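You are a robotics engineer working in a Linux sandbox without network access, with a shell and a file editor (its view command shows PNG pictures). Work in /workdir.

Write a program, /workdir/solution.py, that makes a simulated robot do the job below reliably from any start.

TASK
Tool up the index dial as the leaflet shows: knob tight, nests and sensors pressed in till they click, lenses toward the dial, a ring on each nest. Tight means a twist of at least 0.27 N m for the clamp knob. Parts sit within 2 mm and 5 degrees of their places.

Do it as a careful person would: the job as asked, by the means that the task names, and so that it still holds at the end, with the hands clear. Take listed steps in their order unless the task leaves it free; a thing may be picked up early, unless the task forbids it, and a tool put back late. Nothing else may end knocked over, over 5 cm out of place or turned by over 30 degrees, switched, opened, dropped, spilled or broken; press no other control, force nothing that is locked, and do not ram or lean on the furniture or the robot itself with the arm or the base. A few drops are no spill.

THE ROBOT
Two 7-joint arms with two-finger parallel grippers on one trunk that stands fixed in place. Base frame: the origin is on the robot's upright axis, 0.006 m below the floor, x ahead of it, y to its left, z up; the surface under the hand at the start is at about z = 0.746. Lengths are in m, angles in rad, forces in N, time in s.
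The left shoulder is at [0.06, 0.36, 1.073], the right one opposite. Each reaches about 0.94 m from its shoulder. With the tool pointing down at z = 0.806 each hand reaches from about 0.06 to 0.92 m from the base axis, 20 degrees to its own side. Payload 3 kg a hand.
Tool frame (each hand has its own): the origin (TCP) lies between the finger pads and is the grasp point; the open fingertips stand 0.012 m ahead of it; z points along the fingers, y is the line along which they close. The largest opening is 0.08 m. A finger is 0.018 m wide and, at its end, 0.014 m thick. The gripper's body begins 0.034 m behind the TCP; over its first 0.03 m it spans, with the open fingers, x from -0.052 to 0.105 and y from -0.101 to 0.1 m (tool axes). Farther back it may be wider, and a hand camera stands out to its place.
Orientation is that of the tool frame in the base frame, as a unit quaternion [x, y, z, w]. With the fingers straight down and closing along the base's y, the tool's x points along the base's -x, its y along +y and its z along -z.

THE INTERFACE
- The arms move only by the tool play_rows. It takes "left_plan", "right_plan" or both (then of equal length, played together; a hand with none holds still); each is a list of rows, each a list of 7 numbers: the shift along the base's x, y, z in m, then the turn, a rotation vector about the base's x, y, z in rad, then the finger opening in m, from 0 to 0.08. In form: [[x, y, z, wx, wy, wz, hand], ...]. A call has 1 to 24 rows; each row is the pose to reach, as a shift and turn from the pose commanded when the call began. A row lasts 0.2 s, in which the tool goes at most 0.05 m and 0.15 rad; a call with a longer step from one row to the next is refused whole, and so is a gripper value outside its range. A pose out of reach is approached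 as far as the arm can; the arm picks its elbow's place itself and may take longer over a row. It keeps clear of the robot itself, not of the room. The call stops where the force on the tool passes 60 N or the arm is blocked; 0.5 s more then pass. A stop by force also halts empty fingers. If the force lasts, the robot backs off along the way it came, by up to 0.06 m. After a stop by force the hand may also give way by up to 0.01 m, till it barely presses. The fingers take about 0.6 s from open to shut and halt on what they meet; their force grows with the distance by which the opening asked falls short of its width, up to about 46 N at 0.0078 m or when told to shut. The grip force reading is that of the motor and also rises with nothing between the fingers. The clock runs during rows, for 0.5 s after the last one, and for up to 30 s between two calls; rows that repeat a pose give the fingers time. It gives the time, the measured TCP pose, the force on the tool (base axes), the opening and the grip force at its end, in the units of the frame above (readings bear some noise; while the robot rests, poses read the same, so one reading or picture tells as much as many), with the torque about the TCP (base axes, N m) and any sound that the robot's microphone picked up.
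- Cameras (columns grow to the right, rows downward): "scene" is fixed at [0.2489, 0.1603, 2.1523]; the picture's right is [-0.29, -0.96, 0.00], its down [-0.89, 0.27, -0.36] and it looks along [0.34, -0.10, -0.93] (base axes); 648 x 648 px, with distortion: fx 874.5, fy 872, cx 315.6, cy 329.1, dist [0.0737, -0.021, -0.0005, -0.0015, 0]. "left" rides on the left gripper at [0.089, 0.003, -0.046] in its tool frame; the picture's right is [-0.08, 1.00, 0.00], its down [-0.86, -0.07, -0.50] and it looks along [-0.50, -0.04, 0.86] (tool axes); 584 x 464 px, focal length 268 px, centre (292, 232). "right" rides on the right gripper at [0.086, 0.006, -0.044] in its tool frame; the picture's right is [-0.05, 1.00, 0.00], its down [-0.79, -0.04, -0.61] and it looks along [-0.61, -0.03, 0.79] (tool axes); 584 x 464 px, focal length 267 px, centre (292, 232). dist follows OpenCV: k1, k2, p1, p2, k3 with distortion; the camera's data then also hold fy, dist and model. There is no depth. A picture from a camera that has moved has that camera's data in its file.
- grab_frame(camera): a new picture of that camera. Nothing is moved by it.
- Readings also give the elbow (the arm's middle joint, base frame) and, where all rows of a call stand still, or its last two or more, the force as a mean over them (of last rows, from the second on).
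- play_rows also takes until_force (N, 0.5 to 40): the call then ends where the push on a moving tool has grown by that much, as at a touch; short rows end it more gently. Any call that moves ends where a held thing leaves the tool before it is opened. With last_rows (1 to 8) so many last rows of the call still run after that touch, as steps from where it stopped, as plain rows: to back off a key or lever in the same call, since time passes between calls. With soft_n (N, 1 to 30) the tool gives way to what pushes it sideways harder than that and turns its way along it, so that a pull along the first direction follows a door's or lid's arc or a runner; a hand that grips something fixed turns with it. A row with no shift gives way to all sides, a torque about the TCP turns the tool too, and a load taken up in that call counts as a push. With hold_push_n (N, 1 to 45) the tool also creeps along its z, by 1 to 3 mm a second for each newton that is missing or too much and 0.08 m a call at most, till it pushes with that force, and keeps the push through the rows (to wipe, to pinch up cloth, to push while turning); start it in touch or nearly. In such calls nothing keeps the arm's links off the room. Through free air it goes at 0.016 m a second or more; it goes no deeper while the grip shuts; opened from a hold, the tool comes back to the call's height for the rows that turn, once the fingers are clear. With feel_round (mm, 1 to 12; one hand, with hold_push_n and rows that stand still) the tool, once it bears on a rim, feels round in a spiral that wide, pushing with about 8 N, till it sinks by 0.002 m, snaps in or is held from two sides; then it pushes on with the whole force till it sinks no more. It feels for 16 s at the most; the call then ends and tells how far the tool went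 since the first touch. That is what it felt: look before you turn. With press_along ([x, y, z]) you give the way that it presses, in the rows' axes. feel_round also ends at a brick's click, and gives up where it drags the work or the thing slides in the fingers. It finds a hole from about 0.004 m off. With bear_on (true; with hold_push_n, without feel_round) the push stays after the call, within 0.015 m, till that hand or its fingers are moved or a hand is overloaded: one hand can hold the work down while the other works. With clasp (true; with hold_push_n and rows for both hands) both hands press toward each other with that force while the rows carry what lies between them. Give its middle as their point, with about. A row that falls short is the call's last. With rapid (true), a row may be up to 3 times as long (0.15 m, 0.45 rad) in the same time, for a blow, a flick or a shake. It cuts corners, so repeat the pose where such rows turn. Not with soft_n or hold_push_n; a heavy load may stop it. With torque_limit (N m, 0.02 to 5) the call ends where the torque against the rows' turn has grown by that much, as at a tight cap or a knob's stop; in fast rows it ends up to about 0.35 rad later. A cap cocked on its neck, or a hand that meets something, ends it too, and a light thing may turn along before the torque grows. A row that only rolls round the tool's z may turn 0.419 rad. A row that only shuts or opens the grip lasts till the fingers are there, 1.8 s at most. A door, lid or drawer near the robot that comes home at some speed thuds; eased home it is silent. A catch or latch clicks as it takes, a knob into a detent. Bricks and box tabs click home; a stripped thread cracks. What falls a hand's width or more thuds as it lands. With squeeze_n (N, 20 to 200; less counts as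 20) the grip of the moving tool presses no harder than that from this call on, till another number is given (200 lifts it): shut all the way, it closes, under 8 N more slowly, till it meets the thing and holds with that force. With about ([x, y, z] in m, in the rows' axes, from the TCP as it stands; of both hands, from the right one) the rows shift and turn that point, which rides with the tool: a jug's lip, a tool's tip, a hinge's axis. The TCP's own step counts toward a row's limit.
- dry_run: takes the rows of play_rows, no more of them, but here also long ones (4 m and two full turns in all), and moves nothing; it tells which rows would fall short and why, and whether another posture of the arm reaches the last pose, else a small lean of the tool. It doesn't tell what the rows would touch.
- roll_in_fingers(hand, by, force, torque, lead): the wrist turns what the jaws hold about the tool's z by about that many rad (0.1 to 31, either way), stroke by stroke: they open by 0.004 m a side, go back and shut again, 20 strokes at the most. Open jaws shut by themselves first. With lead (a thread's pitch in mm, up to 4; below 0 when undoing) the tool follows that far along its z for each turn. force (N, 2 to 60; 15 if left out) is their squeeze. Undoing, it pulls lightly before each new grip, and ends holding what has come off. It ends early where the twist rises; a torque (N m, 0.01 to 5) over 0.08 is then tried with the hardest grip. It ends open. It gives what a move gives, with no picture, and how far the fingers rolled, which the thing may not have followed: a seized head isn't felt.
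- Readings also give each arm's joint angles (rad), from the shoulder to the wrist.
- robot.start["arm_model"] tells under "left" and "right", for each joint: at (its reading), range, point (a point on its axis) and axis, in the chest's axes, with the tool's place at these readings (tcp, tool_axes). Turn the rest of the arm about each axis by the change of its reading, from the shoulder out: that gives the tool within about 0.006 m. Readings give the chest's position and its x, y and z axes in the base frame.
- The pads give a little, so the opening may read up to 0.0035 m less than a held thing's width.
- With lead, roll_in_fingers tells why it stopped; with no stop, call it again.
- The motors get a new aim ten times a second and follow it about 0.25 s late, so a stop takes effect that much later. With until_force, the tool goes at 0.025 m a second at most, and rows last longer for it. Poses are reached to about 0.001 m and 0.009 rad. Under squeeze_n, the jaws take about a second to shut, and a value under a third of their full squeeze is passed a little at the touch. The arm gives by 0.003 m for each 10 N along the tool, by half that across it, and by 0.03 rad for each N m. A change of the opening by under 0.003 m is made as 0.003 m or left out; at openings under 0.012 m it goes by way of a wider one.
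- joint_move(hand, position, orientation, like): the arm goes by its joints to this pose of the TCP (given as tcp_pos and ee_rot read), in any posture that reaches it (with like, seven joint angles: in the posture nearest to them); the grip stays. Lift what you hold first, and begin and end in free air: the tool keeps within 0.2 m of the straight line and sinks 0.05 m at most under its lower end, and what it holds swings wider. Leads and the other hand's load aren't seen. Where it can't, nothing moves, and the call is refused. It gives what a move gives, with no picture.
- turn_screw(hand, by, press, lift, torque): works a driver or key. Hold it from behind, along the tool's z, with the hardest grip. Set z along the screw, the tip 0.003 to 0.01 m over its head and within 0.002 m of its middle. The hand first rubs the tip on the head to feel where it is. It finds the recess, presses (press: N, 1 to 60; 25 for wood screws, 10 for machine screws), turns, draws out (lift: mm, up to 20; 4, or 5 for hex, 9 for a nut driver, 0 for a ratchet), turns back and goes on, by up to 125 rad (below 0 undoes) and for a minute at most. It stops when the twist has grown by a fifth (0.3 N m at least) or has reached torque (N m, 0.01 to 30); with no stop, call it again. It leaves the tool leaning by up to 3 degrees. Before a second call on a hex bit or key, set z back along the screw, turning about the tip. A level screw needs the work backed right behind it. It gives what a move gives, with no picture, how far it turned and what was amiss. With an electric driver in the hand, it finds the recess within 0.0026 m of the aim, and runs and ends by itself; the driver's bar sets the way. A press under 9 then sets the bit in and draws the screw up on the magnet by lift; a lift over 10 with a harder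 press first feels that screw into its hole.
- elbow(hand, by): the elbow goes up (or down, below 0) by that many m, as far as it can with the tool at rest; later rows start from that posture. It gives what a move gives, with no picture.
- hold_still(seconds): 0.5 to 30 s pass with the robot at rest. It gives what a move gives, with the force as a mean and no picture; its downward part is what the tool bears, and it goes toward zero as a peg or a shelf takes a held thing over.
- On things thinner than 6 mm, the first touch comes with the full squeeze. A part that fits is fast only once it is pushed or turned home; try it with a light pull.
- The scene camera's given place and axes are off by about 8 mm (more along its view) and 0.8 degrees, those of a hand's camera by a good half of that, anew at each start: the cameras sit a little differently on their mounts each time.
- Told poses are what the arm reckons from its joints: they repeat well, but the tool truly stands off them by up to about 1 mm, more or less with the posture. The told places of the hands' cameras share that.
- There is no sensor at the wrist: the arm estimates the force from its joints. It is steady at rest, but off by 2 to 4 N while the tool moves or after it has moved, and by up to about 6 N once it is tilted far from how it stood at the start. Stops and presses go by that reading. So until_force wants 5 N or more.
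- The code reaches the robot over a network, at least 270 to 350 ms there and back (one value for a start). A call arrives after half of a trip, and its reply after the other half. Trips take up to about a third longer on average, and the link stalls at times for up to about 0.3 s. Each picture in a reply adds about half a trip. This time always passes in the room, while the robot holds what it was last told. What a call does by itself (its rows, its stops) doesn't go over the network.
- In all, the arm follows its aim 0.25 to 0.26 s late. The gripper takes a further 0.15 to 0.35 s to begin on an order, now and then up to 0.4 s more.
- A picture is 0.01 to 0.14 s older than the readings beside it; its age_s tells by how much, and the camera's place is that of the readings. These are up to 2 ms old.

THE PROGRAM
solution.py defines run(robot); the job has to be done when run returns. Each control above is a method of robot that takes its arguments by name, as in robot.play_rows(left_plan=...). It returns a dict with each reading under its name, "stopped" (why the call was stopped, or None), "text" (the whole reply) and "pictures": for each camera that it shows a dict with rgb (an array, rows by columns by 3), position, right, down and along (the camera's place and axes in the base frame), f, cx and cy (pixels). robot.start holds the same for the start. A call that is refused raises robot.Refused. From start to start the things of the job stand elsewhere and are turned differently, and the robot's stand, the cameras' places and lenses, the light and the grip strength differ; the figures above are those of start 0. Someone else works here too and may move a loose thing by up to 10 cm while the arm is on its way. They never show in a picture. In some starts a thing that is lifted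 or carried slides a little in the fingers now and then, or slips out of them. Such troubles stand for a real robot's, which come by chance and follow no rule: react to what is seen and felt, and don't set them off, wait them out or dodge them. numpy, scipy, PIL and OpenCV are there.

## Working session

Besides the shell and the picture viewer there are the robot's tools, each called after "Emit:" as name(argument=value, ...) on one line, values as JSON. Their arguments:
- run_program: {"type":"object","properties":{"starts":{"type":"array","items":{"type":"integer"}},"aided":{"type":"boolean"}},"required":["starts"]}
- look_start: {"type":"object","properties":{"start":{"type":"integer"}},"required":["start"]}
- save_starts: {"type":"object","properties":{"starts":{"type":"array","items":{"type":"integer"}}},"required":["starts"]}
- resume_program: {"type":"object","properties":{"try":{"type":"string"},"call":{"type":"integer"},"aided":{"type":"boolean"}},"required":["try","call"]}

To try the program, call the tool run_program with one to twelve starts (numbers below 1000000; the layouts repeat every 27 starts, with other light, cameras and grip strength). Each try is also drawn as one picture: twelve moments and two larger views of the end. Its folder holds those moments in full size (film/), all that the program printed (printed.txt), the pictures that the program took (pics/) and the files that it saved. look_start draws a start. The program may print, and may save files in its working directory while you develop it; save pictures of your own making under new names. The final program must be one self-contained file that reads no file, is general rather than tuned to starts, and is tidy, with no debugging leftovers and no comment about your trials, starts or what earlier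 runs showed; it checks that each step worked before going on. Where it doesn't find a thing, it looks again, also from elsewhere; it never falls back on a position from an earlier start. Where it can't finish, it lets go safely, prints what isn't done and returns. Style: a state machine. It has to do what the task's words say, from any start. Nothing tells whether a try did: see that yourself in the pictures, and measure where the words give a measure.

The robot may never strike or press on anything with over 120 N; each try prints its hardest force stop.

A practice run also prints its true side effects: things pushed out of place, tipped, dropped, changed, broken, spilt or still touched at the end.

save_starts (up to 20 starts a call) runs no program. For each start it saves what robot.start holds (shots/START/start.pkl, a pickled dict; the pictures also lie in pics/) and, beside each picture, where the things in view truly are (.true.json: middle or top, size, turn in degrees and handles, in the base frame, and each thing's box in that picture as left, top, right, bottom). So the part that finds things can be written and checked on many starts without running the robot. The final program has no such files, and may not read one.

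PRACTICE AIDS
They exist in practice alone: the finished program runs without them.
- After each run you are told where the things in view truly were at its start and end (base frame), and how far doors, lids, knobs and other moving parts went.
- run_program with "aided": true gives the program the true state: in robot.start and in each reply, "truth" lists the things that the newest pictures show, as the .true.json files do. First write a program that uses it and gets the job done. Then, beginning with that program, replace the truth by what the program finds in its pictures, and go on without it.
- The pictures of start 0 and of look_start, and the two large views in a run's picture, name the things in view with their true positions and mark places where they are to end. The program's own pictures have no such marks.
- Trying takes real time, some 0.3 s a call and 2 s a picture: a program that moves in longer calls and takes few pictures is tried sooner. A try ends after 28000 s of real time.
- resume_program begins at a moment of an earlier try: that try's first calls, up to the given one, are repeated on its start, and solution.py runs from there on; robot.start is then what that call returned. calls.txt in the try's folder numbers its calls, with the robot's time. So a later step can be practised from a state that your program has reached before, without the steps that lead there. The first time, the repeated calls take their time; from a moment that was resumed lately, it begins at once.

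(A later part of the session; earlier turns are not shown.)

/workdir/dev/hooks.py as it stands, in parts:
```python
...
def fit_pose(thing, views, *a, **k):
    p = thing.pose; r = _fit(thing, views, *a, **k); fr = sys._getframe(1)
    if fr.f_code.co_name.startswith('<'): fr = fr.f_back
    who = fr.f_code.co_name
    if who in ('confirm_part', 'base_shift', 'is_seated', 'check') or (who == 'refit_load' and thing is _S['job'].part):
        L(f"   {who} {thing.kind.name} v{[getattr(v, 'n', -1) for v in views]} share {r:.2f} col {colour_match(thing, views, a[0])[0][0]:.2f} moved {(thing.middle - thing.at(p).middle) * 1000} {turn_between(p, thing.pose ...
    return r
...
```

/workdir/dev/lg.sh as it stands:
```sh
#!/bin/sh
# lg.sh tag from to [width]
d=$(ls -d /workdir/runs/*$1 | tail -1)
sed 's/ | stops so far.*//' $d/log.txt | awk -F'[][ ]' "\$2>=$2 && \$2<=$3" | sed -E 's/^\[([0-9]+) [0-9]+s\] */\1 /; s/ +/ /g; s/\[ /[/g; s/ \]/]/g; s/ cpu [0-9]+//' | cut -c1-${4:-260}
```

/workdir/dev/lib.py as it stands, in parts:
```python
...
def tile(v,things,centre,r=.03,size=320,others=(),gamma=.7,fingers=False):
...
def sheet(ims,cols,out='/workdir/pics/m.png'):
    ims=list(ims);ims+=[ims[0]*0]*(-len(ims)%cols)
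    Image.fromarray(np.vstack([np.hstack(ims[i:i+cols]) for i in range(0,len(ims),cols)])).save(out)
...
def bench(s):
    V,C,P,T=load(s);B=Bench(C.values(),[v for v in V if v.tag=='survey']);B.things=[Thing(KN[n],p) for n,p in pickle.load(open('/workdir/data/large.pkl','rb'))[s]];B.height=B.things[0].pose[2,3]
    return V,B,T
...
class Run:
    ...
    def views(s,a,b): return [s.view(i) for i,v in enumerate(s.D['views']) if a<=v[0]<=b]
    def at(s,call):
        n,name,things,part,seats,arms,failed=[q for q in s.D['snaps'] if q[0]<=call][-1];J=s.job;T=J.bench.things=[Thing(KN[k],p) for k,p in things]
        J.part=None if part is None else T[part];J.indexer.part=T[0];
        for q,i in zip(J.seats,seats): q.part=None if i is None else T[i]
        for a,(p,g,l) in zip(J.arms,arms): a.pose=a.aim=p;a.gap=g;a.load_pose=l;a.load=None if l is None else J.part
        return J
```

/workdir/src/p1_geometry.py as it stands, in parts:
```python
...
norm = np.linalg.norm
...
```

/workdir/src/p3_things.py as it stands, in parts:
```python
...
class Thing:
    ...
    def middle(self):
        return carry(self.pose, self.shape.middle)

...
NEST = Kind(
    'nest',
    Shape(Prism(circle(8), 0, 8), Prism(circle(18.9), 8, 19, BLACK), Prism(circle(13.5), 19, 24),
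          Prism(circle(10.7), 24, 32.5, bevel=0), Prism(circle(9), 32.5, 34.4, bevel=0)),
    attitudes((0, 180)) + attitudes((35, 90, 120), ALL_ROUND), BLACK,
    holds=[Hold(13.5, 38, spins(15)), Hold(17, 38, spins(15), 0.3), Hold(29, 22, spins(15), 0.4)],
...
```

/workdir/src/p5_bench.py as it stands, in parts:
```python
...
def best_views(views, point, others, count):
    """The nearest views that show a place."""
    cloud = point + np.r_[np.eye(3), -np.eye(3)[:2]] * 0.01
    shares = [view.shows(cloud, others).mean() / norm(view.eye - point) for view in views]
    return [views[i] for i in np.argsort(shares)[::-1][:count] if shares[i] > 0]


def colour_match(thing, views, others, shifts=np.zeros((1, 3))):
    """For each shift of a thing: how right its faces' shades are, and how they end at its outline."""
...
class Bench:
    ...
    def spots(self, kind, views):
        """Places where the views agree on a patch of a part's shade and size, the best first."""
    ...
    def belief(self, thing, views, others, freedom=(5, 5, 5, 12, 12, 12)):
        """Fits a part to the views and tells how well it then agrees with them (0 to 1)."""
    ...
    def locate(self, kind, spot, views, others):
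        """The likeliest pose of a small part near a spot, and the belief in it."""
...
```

View /workdir/pics/m.png

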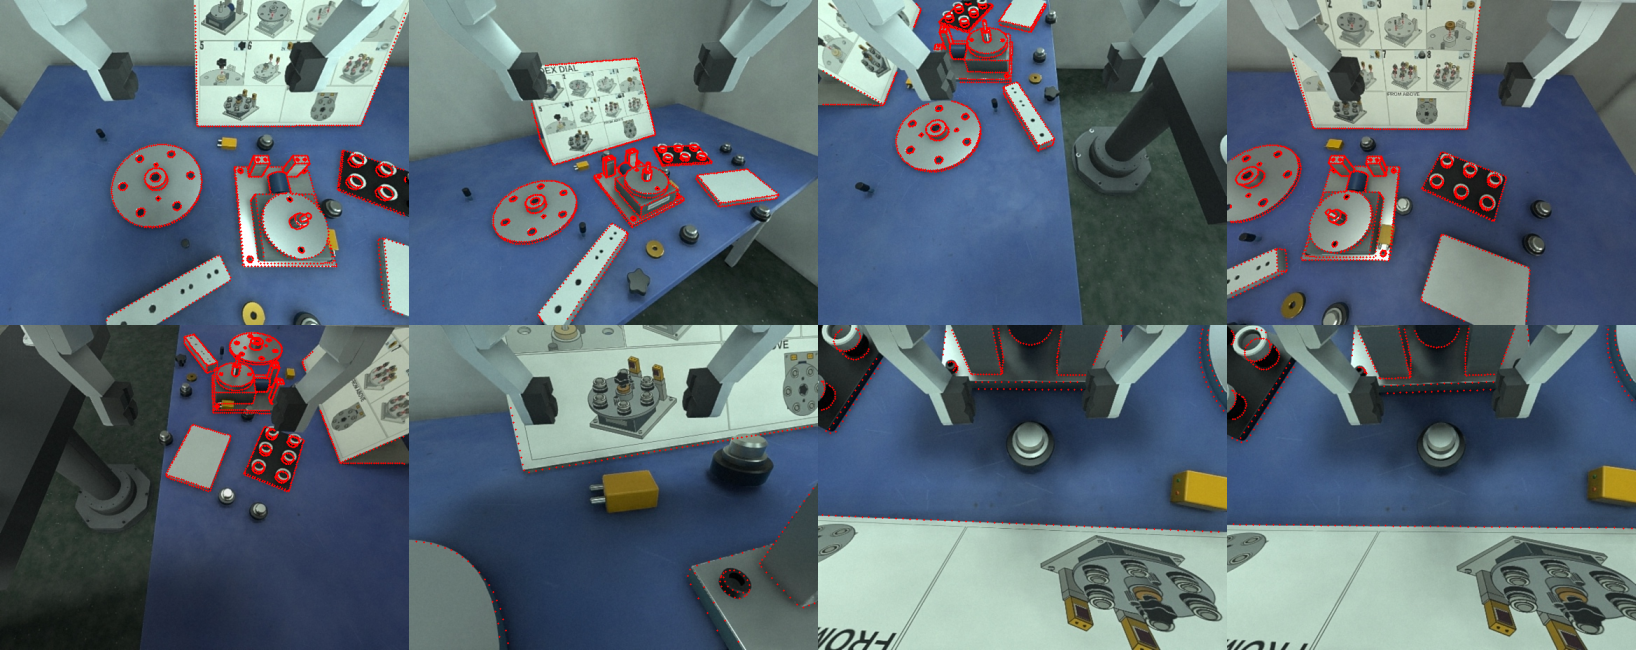

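```bash
cd /workdir && dev/lg.sh start80 318 362 200 | grep -v "== \(recover\|search\|choose\|study\)\|elbow\|stock\|is_seated\|load best"; cd dev; cat > t27.py <<'E'
from lib import *
R=Run('015_start54');J=R.at(429);print([(t.kind.name,t.middle.round(3).tolist()) for t in J.bench.things if t.kind is NEST])
Q=[q for q in R.D['snaps'] if q[0]>429 and q[1]=='pick'][0];t=R.at(Q[0]).part;print(Q[0],t.middle)
ims=[]
for a,b in((0,40),(431,481),(Q[0]-50,Q[0])):
    J=R.at(b);O=[o for o in J.bench.things if norm(o.middle-t.middle)>.01];V=best_views(R.views(a,b),t.middle,O,7);u=t.at(t.pose)
    print(a,J.bench.belief(u,V,O),fit_pose(u,V,O,(2,2,2,2,2,2)),colour_match(u,V,O),[(i,(p-t.middle)*1e3,J.bench.locate(NEST,p,R.views(a,b),O)[0]) for i,p in enumerate(itertools.islice(J.bench.spots(NEST,R.views(a,b)),100)) if norm(p-t.middle)<.03])
    ims+=[tile(v,[u],t.middle,.05,200,O) for v in V]
R=Run('015_start80');t=R.at(330).part;ims+=[tile(v,[t],t.middle,.07,200) for v in R.views(320,350)][:7]
sheet(ims,7)
E
python t27.py
```

```text
319 push_down rel [-0.8 -0.4 7.4] lag [-0.8 -0. -0.1] F [-1.1 -0.7 -0.2] gap 19.9 39.9(-2,-1,11) 39.8(-4,-2,18) 39.7(-1,-1,-0)
320 >> play_rows the right tool went since the first touch: [-0.0002, 0.0006, -0.0062] | heard: snap | stopped in row 10 (right hand): it sank and bears again, or is held from two sides; the commanded
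320 feel_round rel [-0.6 -0.2 1.] lag [0. 0. 0.] F [-1. 0.1 1.3] gap 19.9
320 push_down rel [-0.6 -0.2 1.] lag [0. 0. 0.] F [-1. 0.1 1.3] gap 19.9
322 == check nest
323 base_shift dial plate v[65] share 0.62 col 0.79 moved [0. -0.1 -0.] [-0. -0. 0.] est-true [0.1 0.4 -0.2] tilt 0.0/0
323 nest at [400.6 -104.6 748.] tilt 0: left insert w22 c0.5 tcp [0. 0. 35.] lean 0,0 open 42 to [533.4 29.3 794.8]
323 == pick nest
328 confirm_part nest v[66] share 0.49 col 0.95 moved [-0.3 -0.5 0.1] [0. -0. 0.] 
330 feel_to False lag [0.1 -0.1 -0.] F [-1.3 0.3 1.7] gap 42.0
332 grip lag [0.1 -0. 0.1] F [-1.2 0.3 1.7] gap 25.5
333 >> play_rows stopped in row 2 (left hand): the force on the tool passed its limit at 60 N (the readings are from after the stop); the commanded pose is now the measured one
333 feel_to True lag [0. 0. 0.] F [0.2 -0.9 2.3] gap 19.9
334 !! TROUBLE Trouble('the nest is stuck')
352 nest at [400.8 -104.6 747.9] tilt 0: left insert w22 c0.5 tcp [0. 0. 35.] lean 0,0 open 42 to [533.4 29.3 794.8]
352 == pick nest
358 confirm_part nest v[72] share 0.54 col 0.97 moved [-0.9 0.1 0.] [0. -0. -0.] 
360 feel_to False lag [0.1 0.3 0.] F [0. -1.4 0.3] gap 42.0
361 confirm_part nest v[73] share 0.50 col 0.98 moved [0. -0.2 0.1] [-0. 0. 0.] 
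362 grip lag [0. 0.2 0.2] F [0. -1.5 0.3] gap 25.5
[('nest', [0.693, -0.063, 0.827]), ('nest', [0.631, -0.027, 0.827]), ('nest', [0.631, 0.044, 0.827]), ('nest', [0.755, 0.045, 0.827]), ('nest', [0.693, 0.081, 0.827])]
713 [ 0.63 -0.09  0.76]Traceback (most recent call last):
  File "/workdir/dev/t27.py", line 6, in <module>
    J=R.at(b);O=[o for o in J.bench.things if norm(o.middle-t.middle)>.01];V=best_views(R.views(a,b),t.middle,O,7);u=t.at(t.pose)
  File "/workdir/dev/lib.py", line 99, in at
    n,name,things,part,seats,arms,failed=[q for q in s.D['snaps'] if q[0]<=call][-1];J=s.job;T=J.bench.things=[Thing(KN[k],p) for k,p in things]
                                         ~~~~~~~~~~~~~~~~~~~~~~~~~~~~~~~~~~~~~~~^^^^
IndexError: list index out of range
```

View /workdir/pics/m.png

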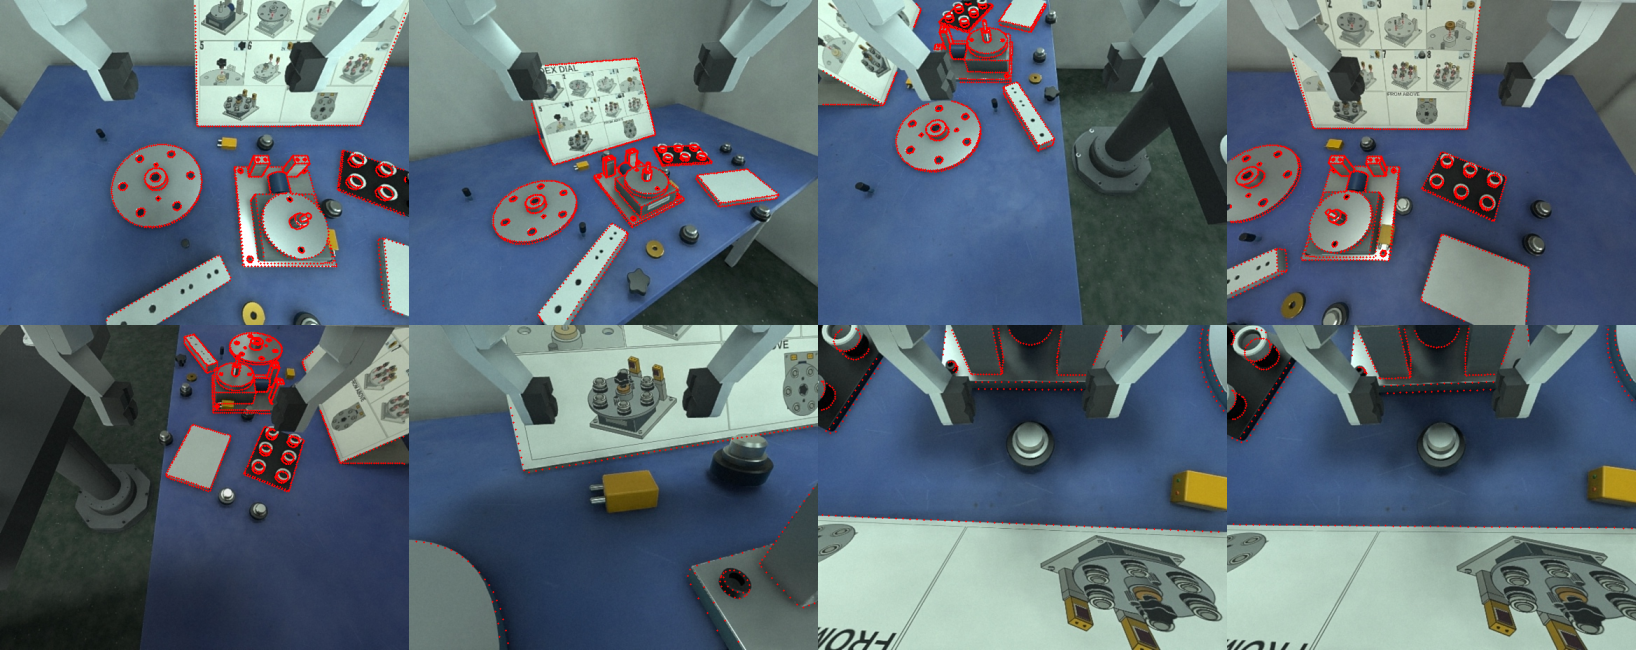

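```bash
cd /workdir; ls; wc -l src/*; cat dev/build.sh
```

```text
data
dev
pics
runs
shots
solution.py
src
start0
tools_truth.py
    97 src/p1_geometry.py
   122 src/p2_shapes.py
   190 src/p3_things.py
   262 src/p4_views.py
   284 src/p5_bench.py
   236 src/p6_arm.py
   418 src/p7_planning.py
   503 src/p8_job.py
  2112 total
#!/bin/sh
# build.sh [dev]  -> solution.py (with practice hooks if 'dev')
cd /workdir; cat src/p*.py > solution.py
[ "$1" = dev ] && cat dev/hooks.py >> solution.py
python -c "import ast;ast.parse(open('/workdir/solution.py').read())" && wc -l solution.py
```

```bash
cd /workdir; cat src/p8_job*
```

```text
# ---------------------------------------------------------------------------
# The job
# ---------------------------------------------------------------------------

# Camera places for a look over the table: x, y toward the arm's own side, z, yaw and pitch.
SURVEY = [(0.58, 0.10, 1.15, 70, 15), (0.60, 0.15, 1.12, 0, 30), (0.33, 0.12, 1.13, 0, 20),
          (0.40, 0.25, 1.10, -30, 55), (0.33, 0.42, 1.13, -20, 20), (0.58, 0.50, 1.12, -90, 25)]
MOST_TROUBLES, MOST_PLANS = 10, 40  # for one seat
PRESS, STUCK = 50, 35  # in N: the push that takes any part home, the pull that frees none


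@dataclass(eq=False)
class Seat:
    """Where a part belongs: a place (mm) in the frame of the part that bears it."""
    kind: Kind
    base: 'Seat' = None
    place: tuple = ()
    part: Thing = None

    @property
    def pose(self):
        frame = self.base.part.pose if self.base.part else self.base.pose
        return frame @ pose_of(np.array(self.place) * MM)

    def pose_for(self, part):
        """The seat's pose, the way round that is nearest to a part's."""
        return min(self.pose @ self.kind.fits, key=lambda pose: norm(pose - part.pose))

    def has_begun(self, part):
        """Whether a part stands in the seat, if only part of the way."""
        height = np.clip((part.pose - self.pose)[2, 3], 0, (self.kind.entry - 1.5) * MM)
        return part.kind is self.kind and is_near(part, shifted(self.pose_for(part), Z * height), 3, 8)


def leaflet_steps(indexer):
    plate = Seat(PLATE, indexer, (0, 0, 64))
    return [plate, *(Seat(DOWEL, plate, (*hole, -10)) for hole in DOWEL_HOLES),
            Seat(WASHER, plate, (0, 0, 26)), Seat(KNOB, plate, (0, 0, 35.3)),
            *(Seat(SENSOR, indexer, (*post, 57.5)) for post in POSTS),
            *(Seat(NEST, plate, (*hole, 0)) for hole in NEST_HOLES),
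            *(Seat(RING, plate, (*hole, 24.3)) for hole in NEST_HOLES)]


def offset(part, pose):
    """How far (mm) and by what angle (degrees) a part is off a pose."""
    turn = turn_between(pose, part.pose)
    if part.kind.is_round or part.kind is KNOB:
        turn = swing(pose[:3, 2], part.pose[:3, 2])
    return norm(part.middle - part.at(pose).middle) / MM, norm(turn) / DEG


def is_near(part, pose, distance, angle):
    return np.all(np.less(offset(part, pose), (distance, angle)))


class Job:
    """The state machine. Each state is a method that returns the next state."""

    def __init__(self, robot):
        self.robot = robot
        self.arms = [Arm(robot, 'left'), Arm(robot, 'right')]
        self.other = dict(zip(self.arms, self.arms[::-1]))
        self.middle = np.mean([arm.pose[1, 3] for arm in self.arms])
        self.indexer = Seat(INDEXER)
        self.seats = leaflet_steps(self.indexer)
        self.bench = self.part = self.way = None
        self.surveys = self.troubles = self.plans = self.resumptions = 0
        self.studied = []

    def run(self):
        state = self.survey
        while state:
            try:
                state = state()
            except (Trouble, self.robot.Refused) as trouble:
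                print(f'Trouble in "{state.__name__}": {trouble}')
                self.troubles += 1
                state = self.recover if self.troubles < MOST_TROUBLES else self.finish

    # -- What the states share --

    @property
    def seat(self):
        return next((seat for seat in self.seats if not seat.part), None)

    def mounted(self):
        return [seat.part for seat in [self.indexer, *self.seats] if seat.part]

    def ghosts(self):
        """The parts that are still to come, in their places."""
        return [Thing(seat.kind, seat.pose) for seat in self.seats if not seat.part]

    def planner(self, part, *more_things):
        home = next(seat.pose for seat in self.seats if seat.kind is part.kind and not seat.part)
        return Planner(self.arms, self.bench, part, home, more_things)

    def room(self, arm, *but):
        things = self.bench.others(arm.load, *but) + self.other[arm].things()
        return Room(things, self.bench.height)

    def move(self, arm, goal):
        """Takes an arm round the obstacles; the goal counts as failed till it is reached."""
        if norm(goal - arm.aim) > 1e-3:
            arm.raise_elbow()
            arm.failed.append(goal)
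            arm.go(*(self.room(arm).route(arm, goal) if self.indexer.part else [goal]))
            arm.failed.pop()

    def park(self, arm):
        if norm((arm.parking - arm.aim)[:3, 3]) > 0.01:
            self.move(arm, arm.parking)

    def look_round(self, spot, distance, count, target=None, views=()):
        """Adds views of a spot from different sides, taken with the hands that are free."""
        views = list(views)
        free = [arm for arm in self.arms if not arm.load]
        for _ in range(count):
            options = []
            for arm in free:
                other = copy.copy(self.other[arm])
                other.pose = other.pose if other.load else other.parking
                room = Room(self.bench.others(target) + other.things(), self.bench.height)
                cost, tool = room.viewpoint(arm, other, spot, distance, views)
                options += [(cost + norm((tool - arm.aim)[:3, 3]), arm, tool)] if cost < np.inf else []
            if options:
                _, arm, tool = min(options, key=lambda option: option[0])
                if self.other[arm] in free:
                    self.park(self.other[arm])
                self.move(arm, tool)
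                views.append(arm.look())
        return views

    def confirm_part(self, arm):
        """Fits the loose part in a hand's view; it has to be about where it was."""
        part, view = self.part, arm.look()
        others, seen = self.bench.others(part), part.at(part.pose)
        if view.shows(part.points[::10], others).mean() > 0.4:
            share = fit_pose(seen, [view], others, (2, 2, 0.7, 0.5, 0.5, 3))
            faces, _ = colour_match(seen, [view], others)
            if share < 0.3 - 0.1 * faces or not is_near(seen, part.pose, 5, 10):
                raise Trouble(f'the {part.kind.name} is not where it was')
            part.pose = seen.pose

    def refit_load(self, arm, views):
        """Finds how the part sits in a hand, also if it has slid or turned there."""
        part = arm.load
        others = self.bench.others(part) + (arm.things() if len(views) > 1 else [])
        closing = arm.pose[:3, 1]
        faces = [part.pose[:3, :3] @ side[:3, 1] for hold in part.kind.holds for side in hold.sides]
        squared = pose_of(turn=swing(max(faces, key=closing.dot), closing) @ arm.pose[:3, :3])
        guesses = [part.at(shifted(arm.pose @ turn_by(Y, angle * DEG) @ squared @ arm.load_pose, -Z * drop))
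                   for angle in (0, -15, 15, -30, 30) for drop in (0, 5 * MM)] + [part.at(part.pose)]
        best = 1.15 * fit_pose(part, views, others, (1.2, 0.6, 0.8, 0.7, 1, 0.7), frame=arm.pose) + 0.03
        for guess in guesses:
            share = fit_pose(guess, views, others, (4, 1.5, 4, 5, 10, 5), (6, 4, 3, 2, 1.2), frame=arm.pose)
            if share > best:
                best, part.pose = share, guess.pose
        arm.load_pose = inv(arm.pose) @ part.pose
        return best

    def sits_as_planned(self):
        return is_near(self.part, self.way.arm.pose @ inv(self.way.grip.pose), 3, 6)

    def base_shift(self, seat, views):
        """The small move that takes a seat from where it is known to be to where the views show it."""
        base = seat.base.part
        seen = base.at(base.pose)
        hands = [thing for arm in self.arms if arm.load and len(views) > 1 for thing in arm.things()]
        fit_pose(seen, views, self.bench.others(base) + hands, (1, 1, 1, 0, 0, 0.5), (3, 2, 1.2))
        return seen.pose @ inv(base.pose)

    def is_seated(self, seat, part, views):
        """Whether the views show a part in its seat, rather than above it or not at all."""
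        home = self.base_shift(seat, views) @ seat.pose_for(part)
        others = self.bench.others(part)
        lifts, turns = (0, 4, 8), spins(18, 72) if part.kind is KNOB else attitudes()
        trials = [part.at(shifted(home @ turn, Z * lift * MM)) for lift in lifts for turn in turns]
        shares = np.array([fit_pose(trial, views, others, (0.7, 0.7, 1, 2, 2, 2)) for trial in trials])
        seen = trials[np.argmax(shares * np.repeat((1, 0.9, 0.9), len(turns)))]
        tell_twins_apart(seen, views, others)
        faces, _ = colour_match(seen, views, others)
        return shares.max() > 0.35 - 0.15 * faces and faces > 0.15 and is_near(seen, home, 2, 5)

    def parts_in_the_way(self, loose):
        """The loose parts that have to be moved before the next seat is filled."""
        ghost, *later = self.ghosts()
        yield from (part for part in loose if part.kind is not PLATE
                    and min(ghost.distance(part.points - Z * z).min() for z in (0, 0.02)) < 2 * MM)
        if ghost.kind is PLATE:
            plates = [part for part in loose if part.kind is PLATE]
            small = [part for part in loose if part.kind is not PLATE]
            for part in sorted(small, key=lambda part: -norm(part.middle - ghost.middle)):
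                if any(norm((part.points - plate.middle)[:, :2], axis=1).min() < 0.097 for plate in plates):
                    yield part
                elif min(norm((part.middle - other.middle)[:2]) for other in later) < 0.12:
                    then = self.planner(part, ghost, *later).pick_cost(2)
                    if then >= 2 or then > self.planner(part).pick_cost(2) + 0.8:
                        yield part

    def plan_aside(self, part):
        planner = self.planner(part)
        best = planner.way_aside(self.ghosts())
        if best[0] > 2.5 and not any(arm.load for arm in self.arms):
            planner.try_skewed_grips()
            best = planner.way_aside(self.ghosts())
        return best

    def plan_home(self, parts):
        best, chosen = NO_WAY, parts[0]
        for part in sorted(parts, key=lambda part: norm(part.middle - self.seat.pose[:3, 3])):
            if best[0] > 1.8:
                better = self.planner(part).way_home(self.ghosts(), best)
                best, chosen = better, part if better[0] < best[0] else chosen
        return chosen, best if best[0] < 9 else self.plan_aside(chosen)

    # -- The states --

    def survey(self):
        """Looks over the whole table, each time from places a little different."""
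        views, cameras = [], [arm.camera for arm in self.arms]
        nudge = heading(2.4 * self.surveys) * min(self.surveys, 1) * 0.04
        self.surveys += 1
        for arm in self.arms:
            self.park(self.other[arm])
            arm.set_opening(OPEN)
            for x, y, z, yaw, pitch in SURVEY:
                eye = eye_pose(nudge + [x, self.middle + y * arm.side, z], yaw * arm.side * DEG, pitch * DEG)
                self.move(arm, eye @ inv(arm.camera.mount))
                views.append(arm.look())
        if not self.indexer.part:
            calibrate(cameras, views)
            self.bench = Bench(cameras, views)
            self.bench.take_stock(views, [kind for kind in STOCK if kind.shade == METAL])
            if not {INDEXER, LEAFLET} <= {thing.kind for thing in self.bench.things}:
                raise Trouble('the indexer or the leaflet was not found')
            self.indexer.part = self.bench.things[0]
        views += self.look_round(self.indexer.part.middle, 0.22, 4, self.indexer.part)
        if not self.seats[0].part:
            calibrate(cameras, views)
            self.bench.still_there(self.indexer.part, views)
        self.bench.take_stock(views, STOCK, self.mounted())
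        return self.choose

    def search(self):
        """Looks for the part from several sides, about where it was last."""
        if self.part in self.bench.things:
            self.bench.things.remove(self.part)
        spot = self.part.middle
        while self.bench.gaps(spot[None], self.bench.things) > 0.02:
            spot = spot - Z * 0.005
        for arm in self.arms:
            arm.set_opening(OPEN)
        far = [thing for thing in self.bench.things if norm(thing.middle - spot) > 0.17]
        self.bench.take_stock(self.look_round(spot, 0.22, 4), STOCK, self.mounted() + far)
        self.part = None
        return self.choose if len(self.bench.things) == sum(STOCK.values()) else self.survey

    def choose(self):
        """Settles which part is moved next, and how."""
        if not self.seat:
            return self.inspect
        self.plans += 1
        if self.plans > MOST_PLANS:
            return self.finish
        held = [arm.load for arm in self.arms if arm.load]
        loose = [thing for thing in self.bench.others(*self.mounted()) if thing.kind.holds]
        self.part = next(filter(self.seat.has_begun, loose), None)
        if self.part and not held and self.resumptions < 2:
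            return self.resume
        parts = (held or list(itertools.islice(self.parts_in_the_way(loose), 1))
                 or [part for part in loose if part.kind is self.seat.kind])
        if not parts:
            raise Trouble(f'no {self.seat.kind.name} was found')
        if parts[0].kind is self.seat.kind:
            self.part, (_, self.way) = self.plan_home(parts)
        else:
            self.part, (_, self.way) = parts[0], self.plan_aside(parts[0])
        if not held and self.part not in self.studied and (not self.way or self.way.is_tight()):
            return self.study
        if not self.way:
            raise Trouble(f'there is no way to move the {self.part.kind.name}')
        return getattr(self, self.way.step) if held else self.pick

    def study(self):
        """Takes a closer look at a part that is hard to get at."""
        self.studied.append(self.part)
        if not self.bench.still_there(self.part, self.look_round(self.part.middle, 0.17, 3, self.part)):
            raise Trouble(f'the {self.part.kind.name} is not where it was')
        return self.choose

    def resume(self):
        """Goes on with a part that stands in its seat already."""
        self.resumptions += 1
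        if self.part.kind is not KNOB:
            return self.press if self.part.kind.pressed else self.check
        planner, best = self.planner(self.part), NO_WAY
        for arm in self.arms:
            best = planner.carry_to(arm, self.part.pose[None], KNOB.most_lean, 'tighten', 0, best)
        _, self.way = best
        return self.pick if self.way else self.choose

    def pick(self):
        way, arm, part = self.way, self.way.arm, self.part
        self.park(self.other[arm])
        arm.set_opening(way.pick.opening)
        self.move(arm, way.pick.back())
        before = part.middle
        self.confirm_part(arm)
        way.pick.pose = shifted(way.pick.pose, part.middle - before)
        arm.go(way.pick.back())
        arm.way_out = arm.aim[:3, 3]
        if arm.feel_to(way.pick.pose):
            if norm((arm.pose - way.pick.pose)[:3, 3]) > 2.5 * MM:
                raise Trouble(f'the hand met something on its way to the {part.kind.name}')
            arm.play([shifted(arm.aim, way.pick.side * 0.7 * MM)])
        self.confirm_part(arm)
        arm.grip(part, way.grip.width)
        if way.step != 'tighten':
            if arm.feel_to(way.pick.back(0.02), STUCK, 4 * MM):
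                arm.let_go(way.pick.opening)
                raise Trouble(f'the {part.kind.name} is stuck')
            arm.leave()
        return getattr(self, way.step)

    def put_down(self):
        way, arm = self.way, self.way.arm
        self.park(self.other[arm])
        self.move(arm, way.end.back(0.025))
        self.refit_load(arm, [arm.look()])
        if not self.sits_as_planned():
            return self.look_at_load
        arm.go(arm.tool_for(way.goal, 8))
        arm.way_out = arm.aim[:3, 3] + Z * HOVER
        if not arm.feel_to(arm.tool_for(way.goal, -7), 6):
            raise Trouble(f'the {self.part.kind.name} did not come down on the table')
        arm.let_go(way.end.opening)
        arm.leave()
        self.part.pose = way.goal
        self.confirm_part(arm)
        return self.choose

    def hand_over(self):
        way, giver, taker = self.way, self.way.arm, self.other[self.way.arm]
        self.park(taker)
        self.move(giver, way.end.pose)
        taker.set_opening(way.take.opening)
        self.move(taker, way.take.back())
        self.refit_load(giver, [taker.look(), giver.look()])
        if not self.sits_as_planned():
            return self.choose
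        way.take.pose = self.part.pose @ way.next_grip.pose
        taker.go(way.take.back())
        taker.way_out = taker.aim[:3, 3]
        if taker.feel_to(way.take.pose):
            raise Trouble('the hands met before the part was reached')
        taker.grip(self.part, way.next_grip.width)
        taker.way_out, giver.way_out = None, way.end.back()[:3, 3]
        giver.let_go(way.end.opening)
        giver.leave()
        self.refit_load(taker, [taker.look(), giver.look()])
        return self.choose

    def look_at_load(self):
        """The free hand looks at how the part sits in the other one."""
        arm, = (arm for arm in self.arms if arm.load)
        self.refit_load(arm, self.look_round(self.part.middle, 0.18, 2, self.part, [arm.look()]))
        return self.choose

    def insert(self):
        way, arm, part, kind = self.way, self.way.arm, self.part, self.part.kind

        def height():
            return (part.pose - home)[2, 3] / MM

        def is_in():
            return height() < kind.entry - kind.lead_in

        self.park(self.other[arm])
        self.move(arm, arm.tool_for(way.goal, kind.entry + 12))
        views = [arm.look()]
        self.refit_load(arm, views)
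        if not self.sits_as_planned():
            return self.look_at_load
        home = self.base_shift(self.seat, views) @ way.goal
        arm.go(arm.tool_for(home, kind.entry + 4))
        arm.way_out, arm.clicked, rest = arm.aim[:3, 3] + Z * 0.04, False, arm.force
        arm.feel_to(arm.tool_for(home, -5))
        if not is_in():
            arm.push_down(min(kind.push, 18), rest, is_in)
            if not is_in() and kind is not DOWEL:
                arm.feel_round()
            if not is_in():
                raise Trouble(f'the {kind.name} did not go in')
        arm.push_down(kind.push, rest, lambda: arm.clicked or height() < -2.5)
        self.resumptions = 0
        if kind is KNOB:
            return self.tighten
        if height() > 2.5 and not kind.pressed:
            raise Trouble(f'the {kind.name} did not go all the way down')
        arm.let_go(way.end.opening)
        arm.leave()
        return self.press if kind.pressed and not arm.clicked else self.check

    def tighten(self):
        arm = self.way.arm
        if not any(arm.screw_on() for _ in range(6)):
            raise Trouble('the knob did not come tight')
        arm.let_go(OPEN)
        arm.leave()
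        return self.check

    def press(self):
        """Presses the part home with the shut fingers."""
        kind = self.part.kind
        top = carry(self.seat.pose, Z * kind.shape.corners[:, 2].max())
        options = {arm: self.room(arm, self.part).pressing(arm, top) for arm in self.arms}
        arm = min(self.arms, key=lambda arm: options[arm][0] + 3 * norm(arm.aim[:3, 3] - top))
        _, access = options[arm]
        if not access:
            raise Trouble(f'there is no room to press the {kind.name}')
        self.park(self.other[arm])
        arm.set_opening(0)
        self.move(arm, access.back((kind.entry + 5) * MM))
        arm.way_out, arm.clicked, rest = access.back(0.035)[:3, 3], False, arm.force
        if not arm.feel_to(access.back(-8 * MM), pace=1.5 * MM):
            raise Trouble(f'the {kind.name} was not felt')
        arm.push_down(PRESS, rest, lambda: arm.clicked)
        if not arm.clicked and abs((arm.pose - access.pose)[2, 3]) > 1.8 * MM:
            raise Trouble(f'the {kind.name} did not go home')
        arm.leave()
        return self.check

    def check(self):
        """Looks whether the part sits right; only then does its step count as done."""
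        seat, part = self.seat, self.part
        views = [arm.look() for arm in self.arms if norm(arm.aim[:3, 3] - part.middle) < 0.1]
        if part.kind is PLATE or not views or not self.is_seated(seat, part, views):
            views = self.look_round(part.middle, 0.19, 3 - len(views), part, views)
            if not self.is_seated(seat, part, views):
                self.resumptions += 1
                raise Trouble(f'the {part.kind.name} does not sit right')
        home = seat.pose_for(part)
        if part.kind is PLATE:
            fit_pose(part, views, self.bench.others(part), (2, 2, 2, 1, 1, 3))
            turn = turn_between(home, part.pose)[2]
            if abs(turn) > 1.2 * DEG:
                raise Trouble('the dowel holes do not line up')
            home = home @ turn_by(Z, turn)
        seat.part, part.pose = part, home
        self.part, self.troubles, self.plans, self.resumptions = None, 0, 0, 0
        for arm in self.arms:
            arm.failed.clear()
        return self.choose

    def inspect(self):
        """Looks whether the rings, which alone lie loose, are all still on their nests."""
        views = self.look_round(self.seats[0].part.middle + Z * 0.03, 0.22, 4)
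        for seat in self.seats:
            if seat.kind is RING and not self.is_seated(seat, seat.part, views):
                self.part, seat.part = seat.part, None
                raise Trouble('a ring has left its place')
        return self.finish

    def recover(self):
        """Frees the hands, and finds out what has become of the part."""
        for arm in self.arms:
            arm.rest()
            if arm.load and not arm.holds_load():
                arm.load = None
            if arm.way_out is not None:
                arm.failed.append(arm.aim)
                if not arm.load and arm.opening == 0 and arm.gap > 2 * MM:
                    arm.let_go(arm.gap + 8 * MM)
                arm.leave()
        if any(arm.load for arm in self.arms):
            return self.look_at_load
        return self.search if self.part else self.survey

    def finish(self):
        """Sets down what a hand still holds, clears the hands and tells what isn't done."""
        for arm in self.arms:
            with contextlib.suppress(Trouble, self.robot.Refused):
                arm.leave()
                if arm.load:
                    _, self.way = self.plan_aside(arm.load)
                    if self.way:
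                        self.put_down()
            with contextlib.suppress(Trouble, self.robot.Refused):
                if arm.load:
                    arm.way_out, arm.load = arm.aim[:3, 3] + Z * 0.03, None
                    arm.feel_to(shifted(arm.aim, Z * (self.bench.height - arm.aim[2, 3])))
                    arm.let_go(arm.gap + 10 * MM)
                arm.leave()
                self.park(arm)
        left = collections.Counter(seat.kind.name for seat in self.seats if not seat.part)
        print('Not fitted: ' + ', '.join(f'{count} x {name}' for name, count in left.items())
              if left else 'The index dial is tooled up.')


def run(robot):
    Job(robot).run()
```

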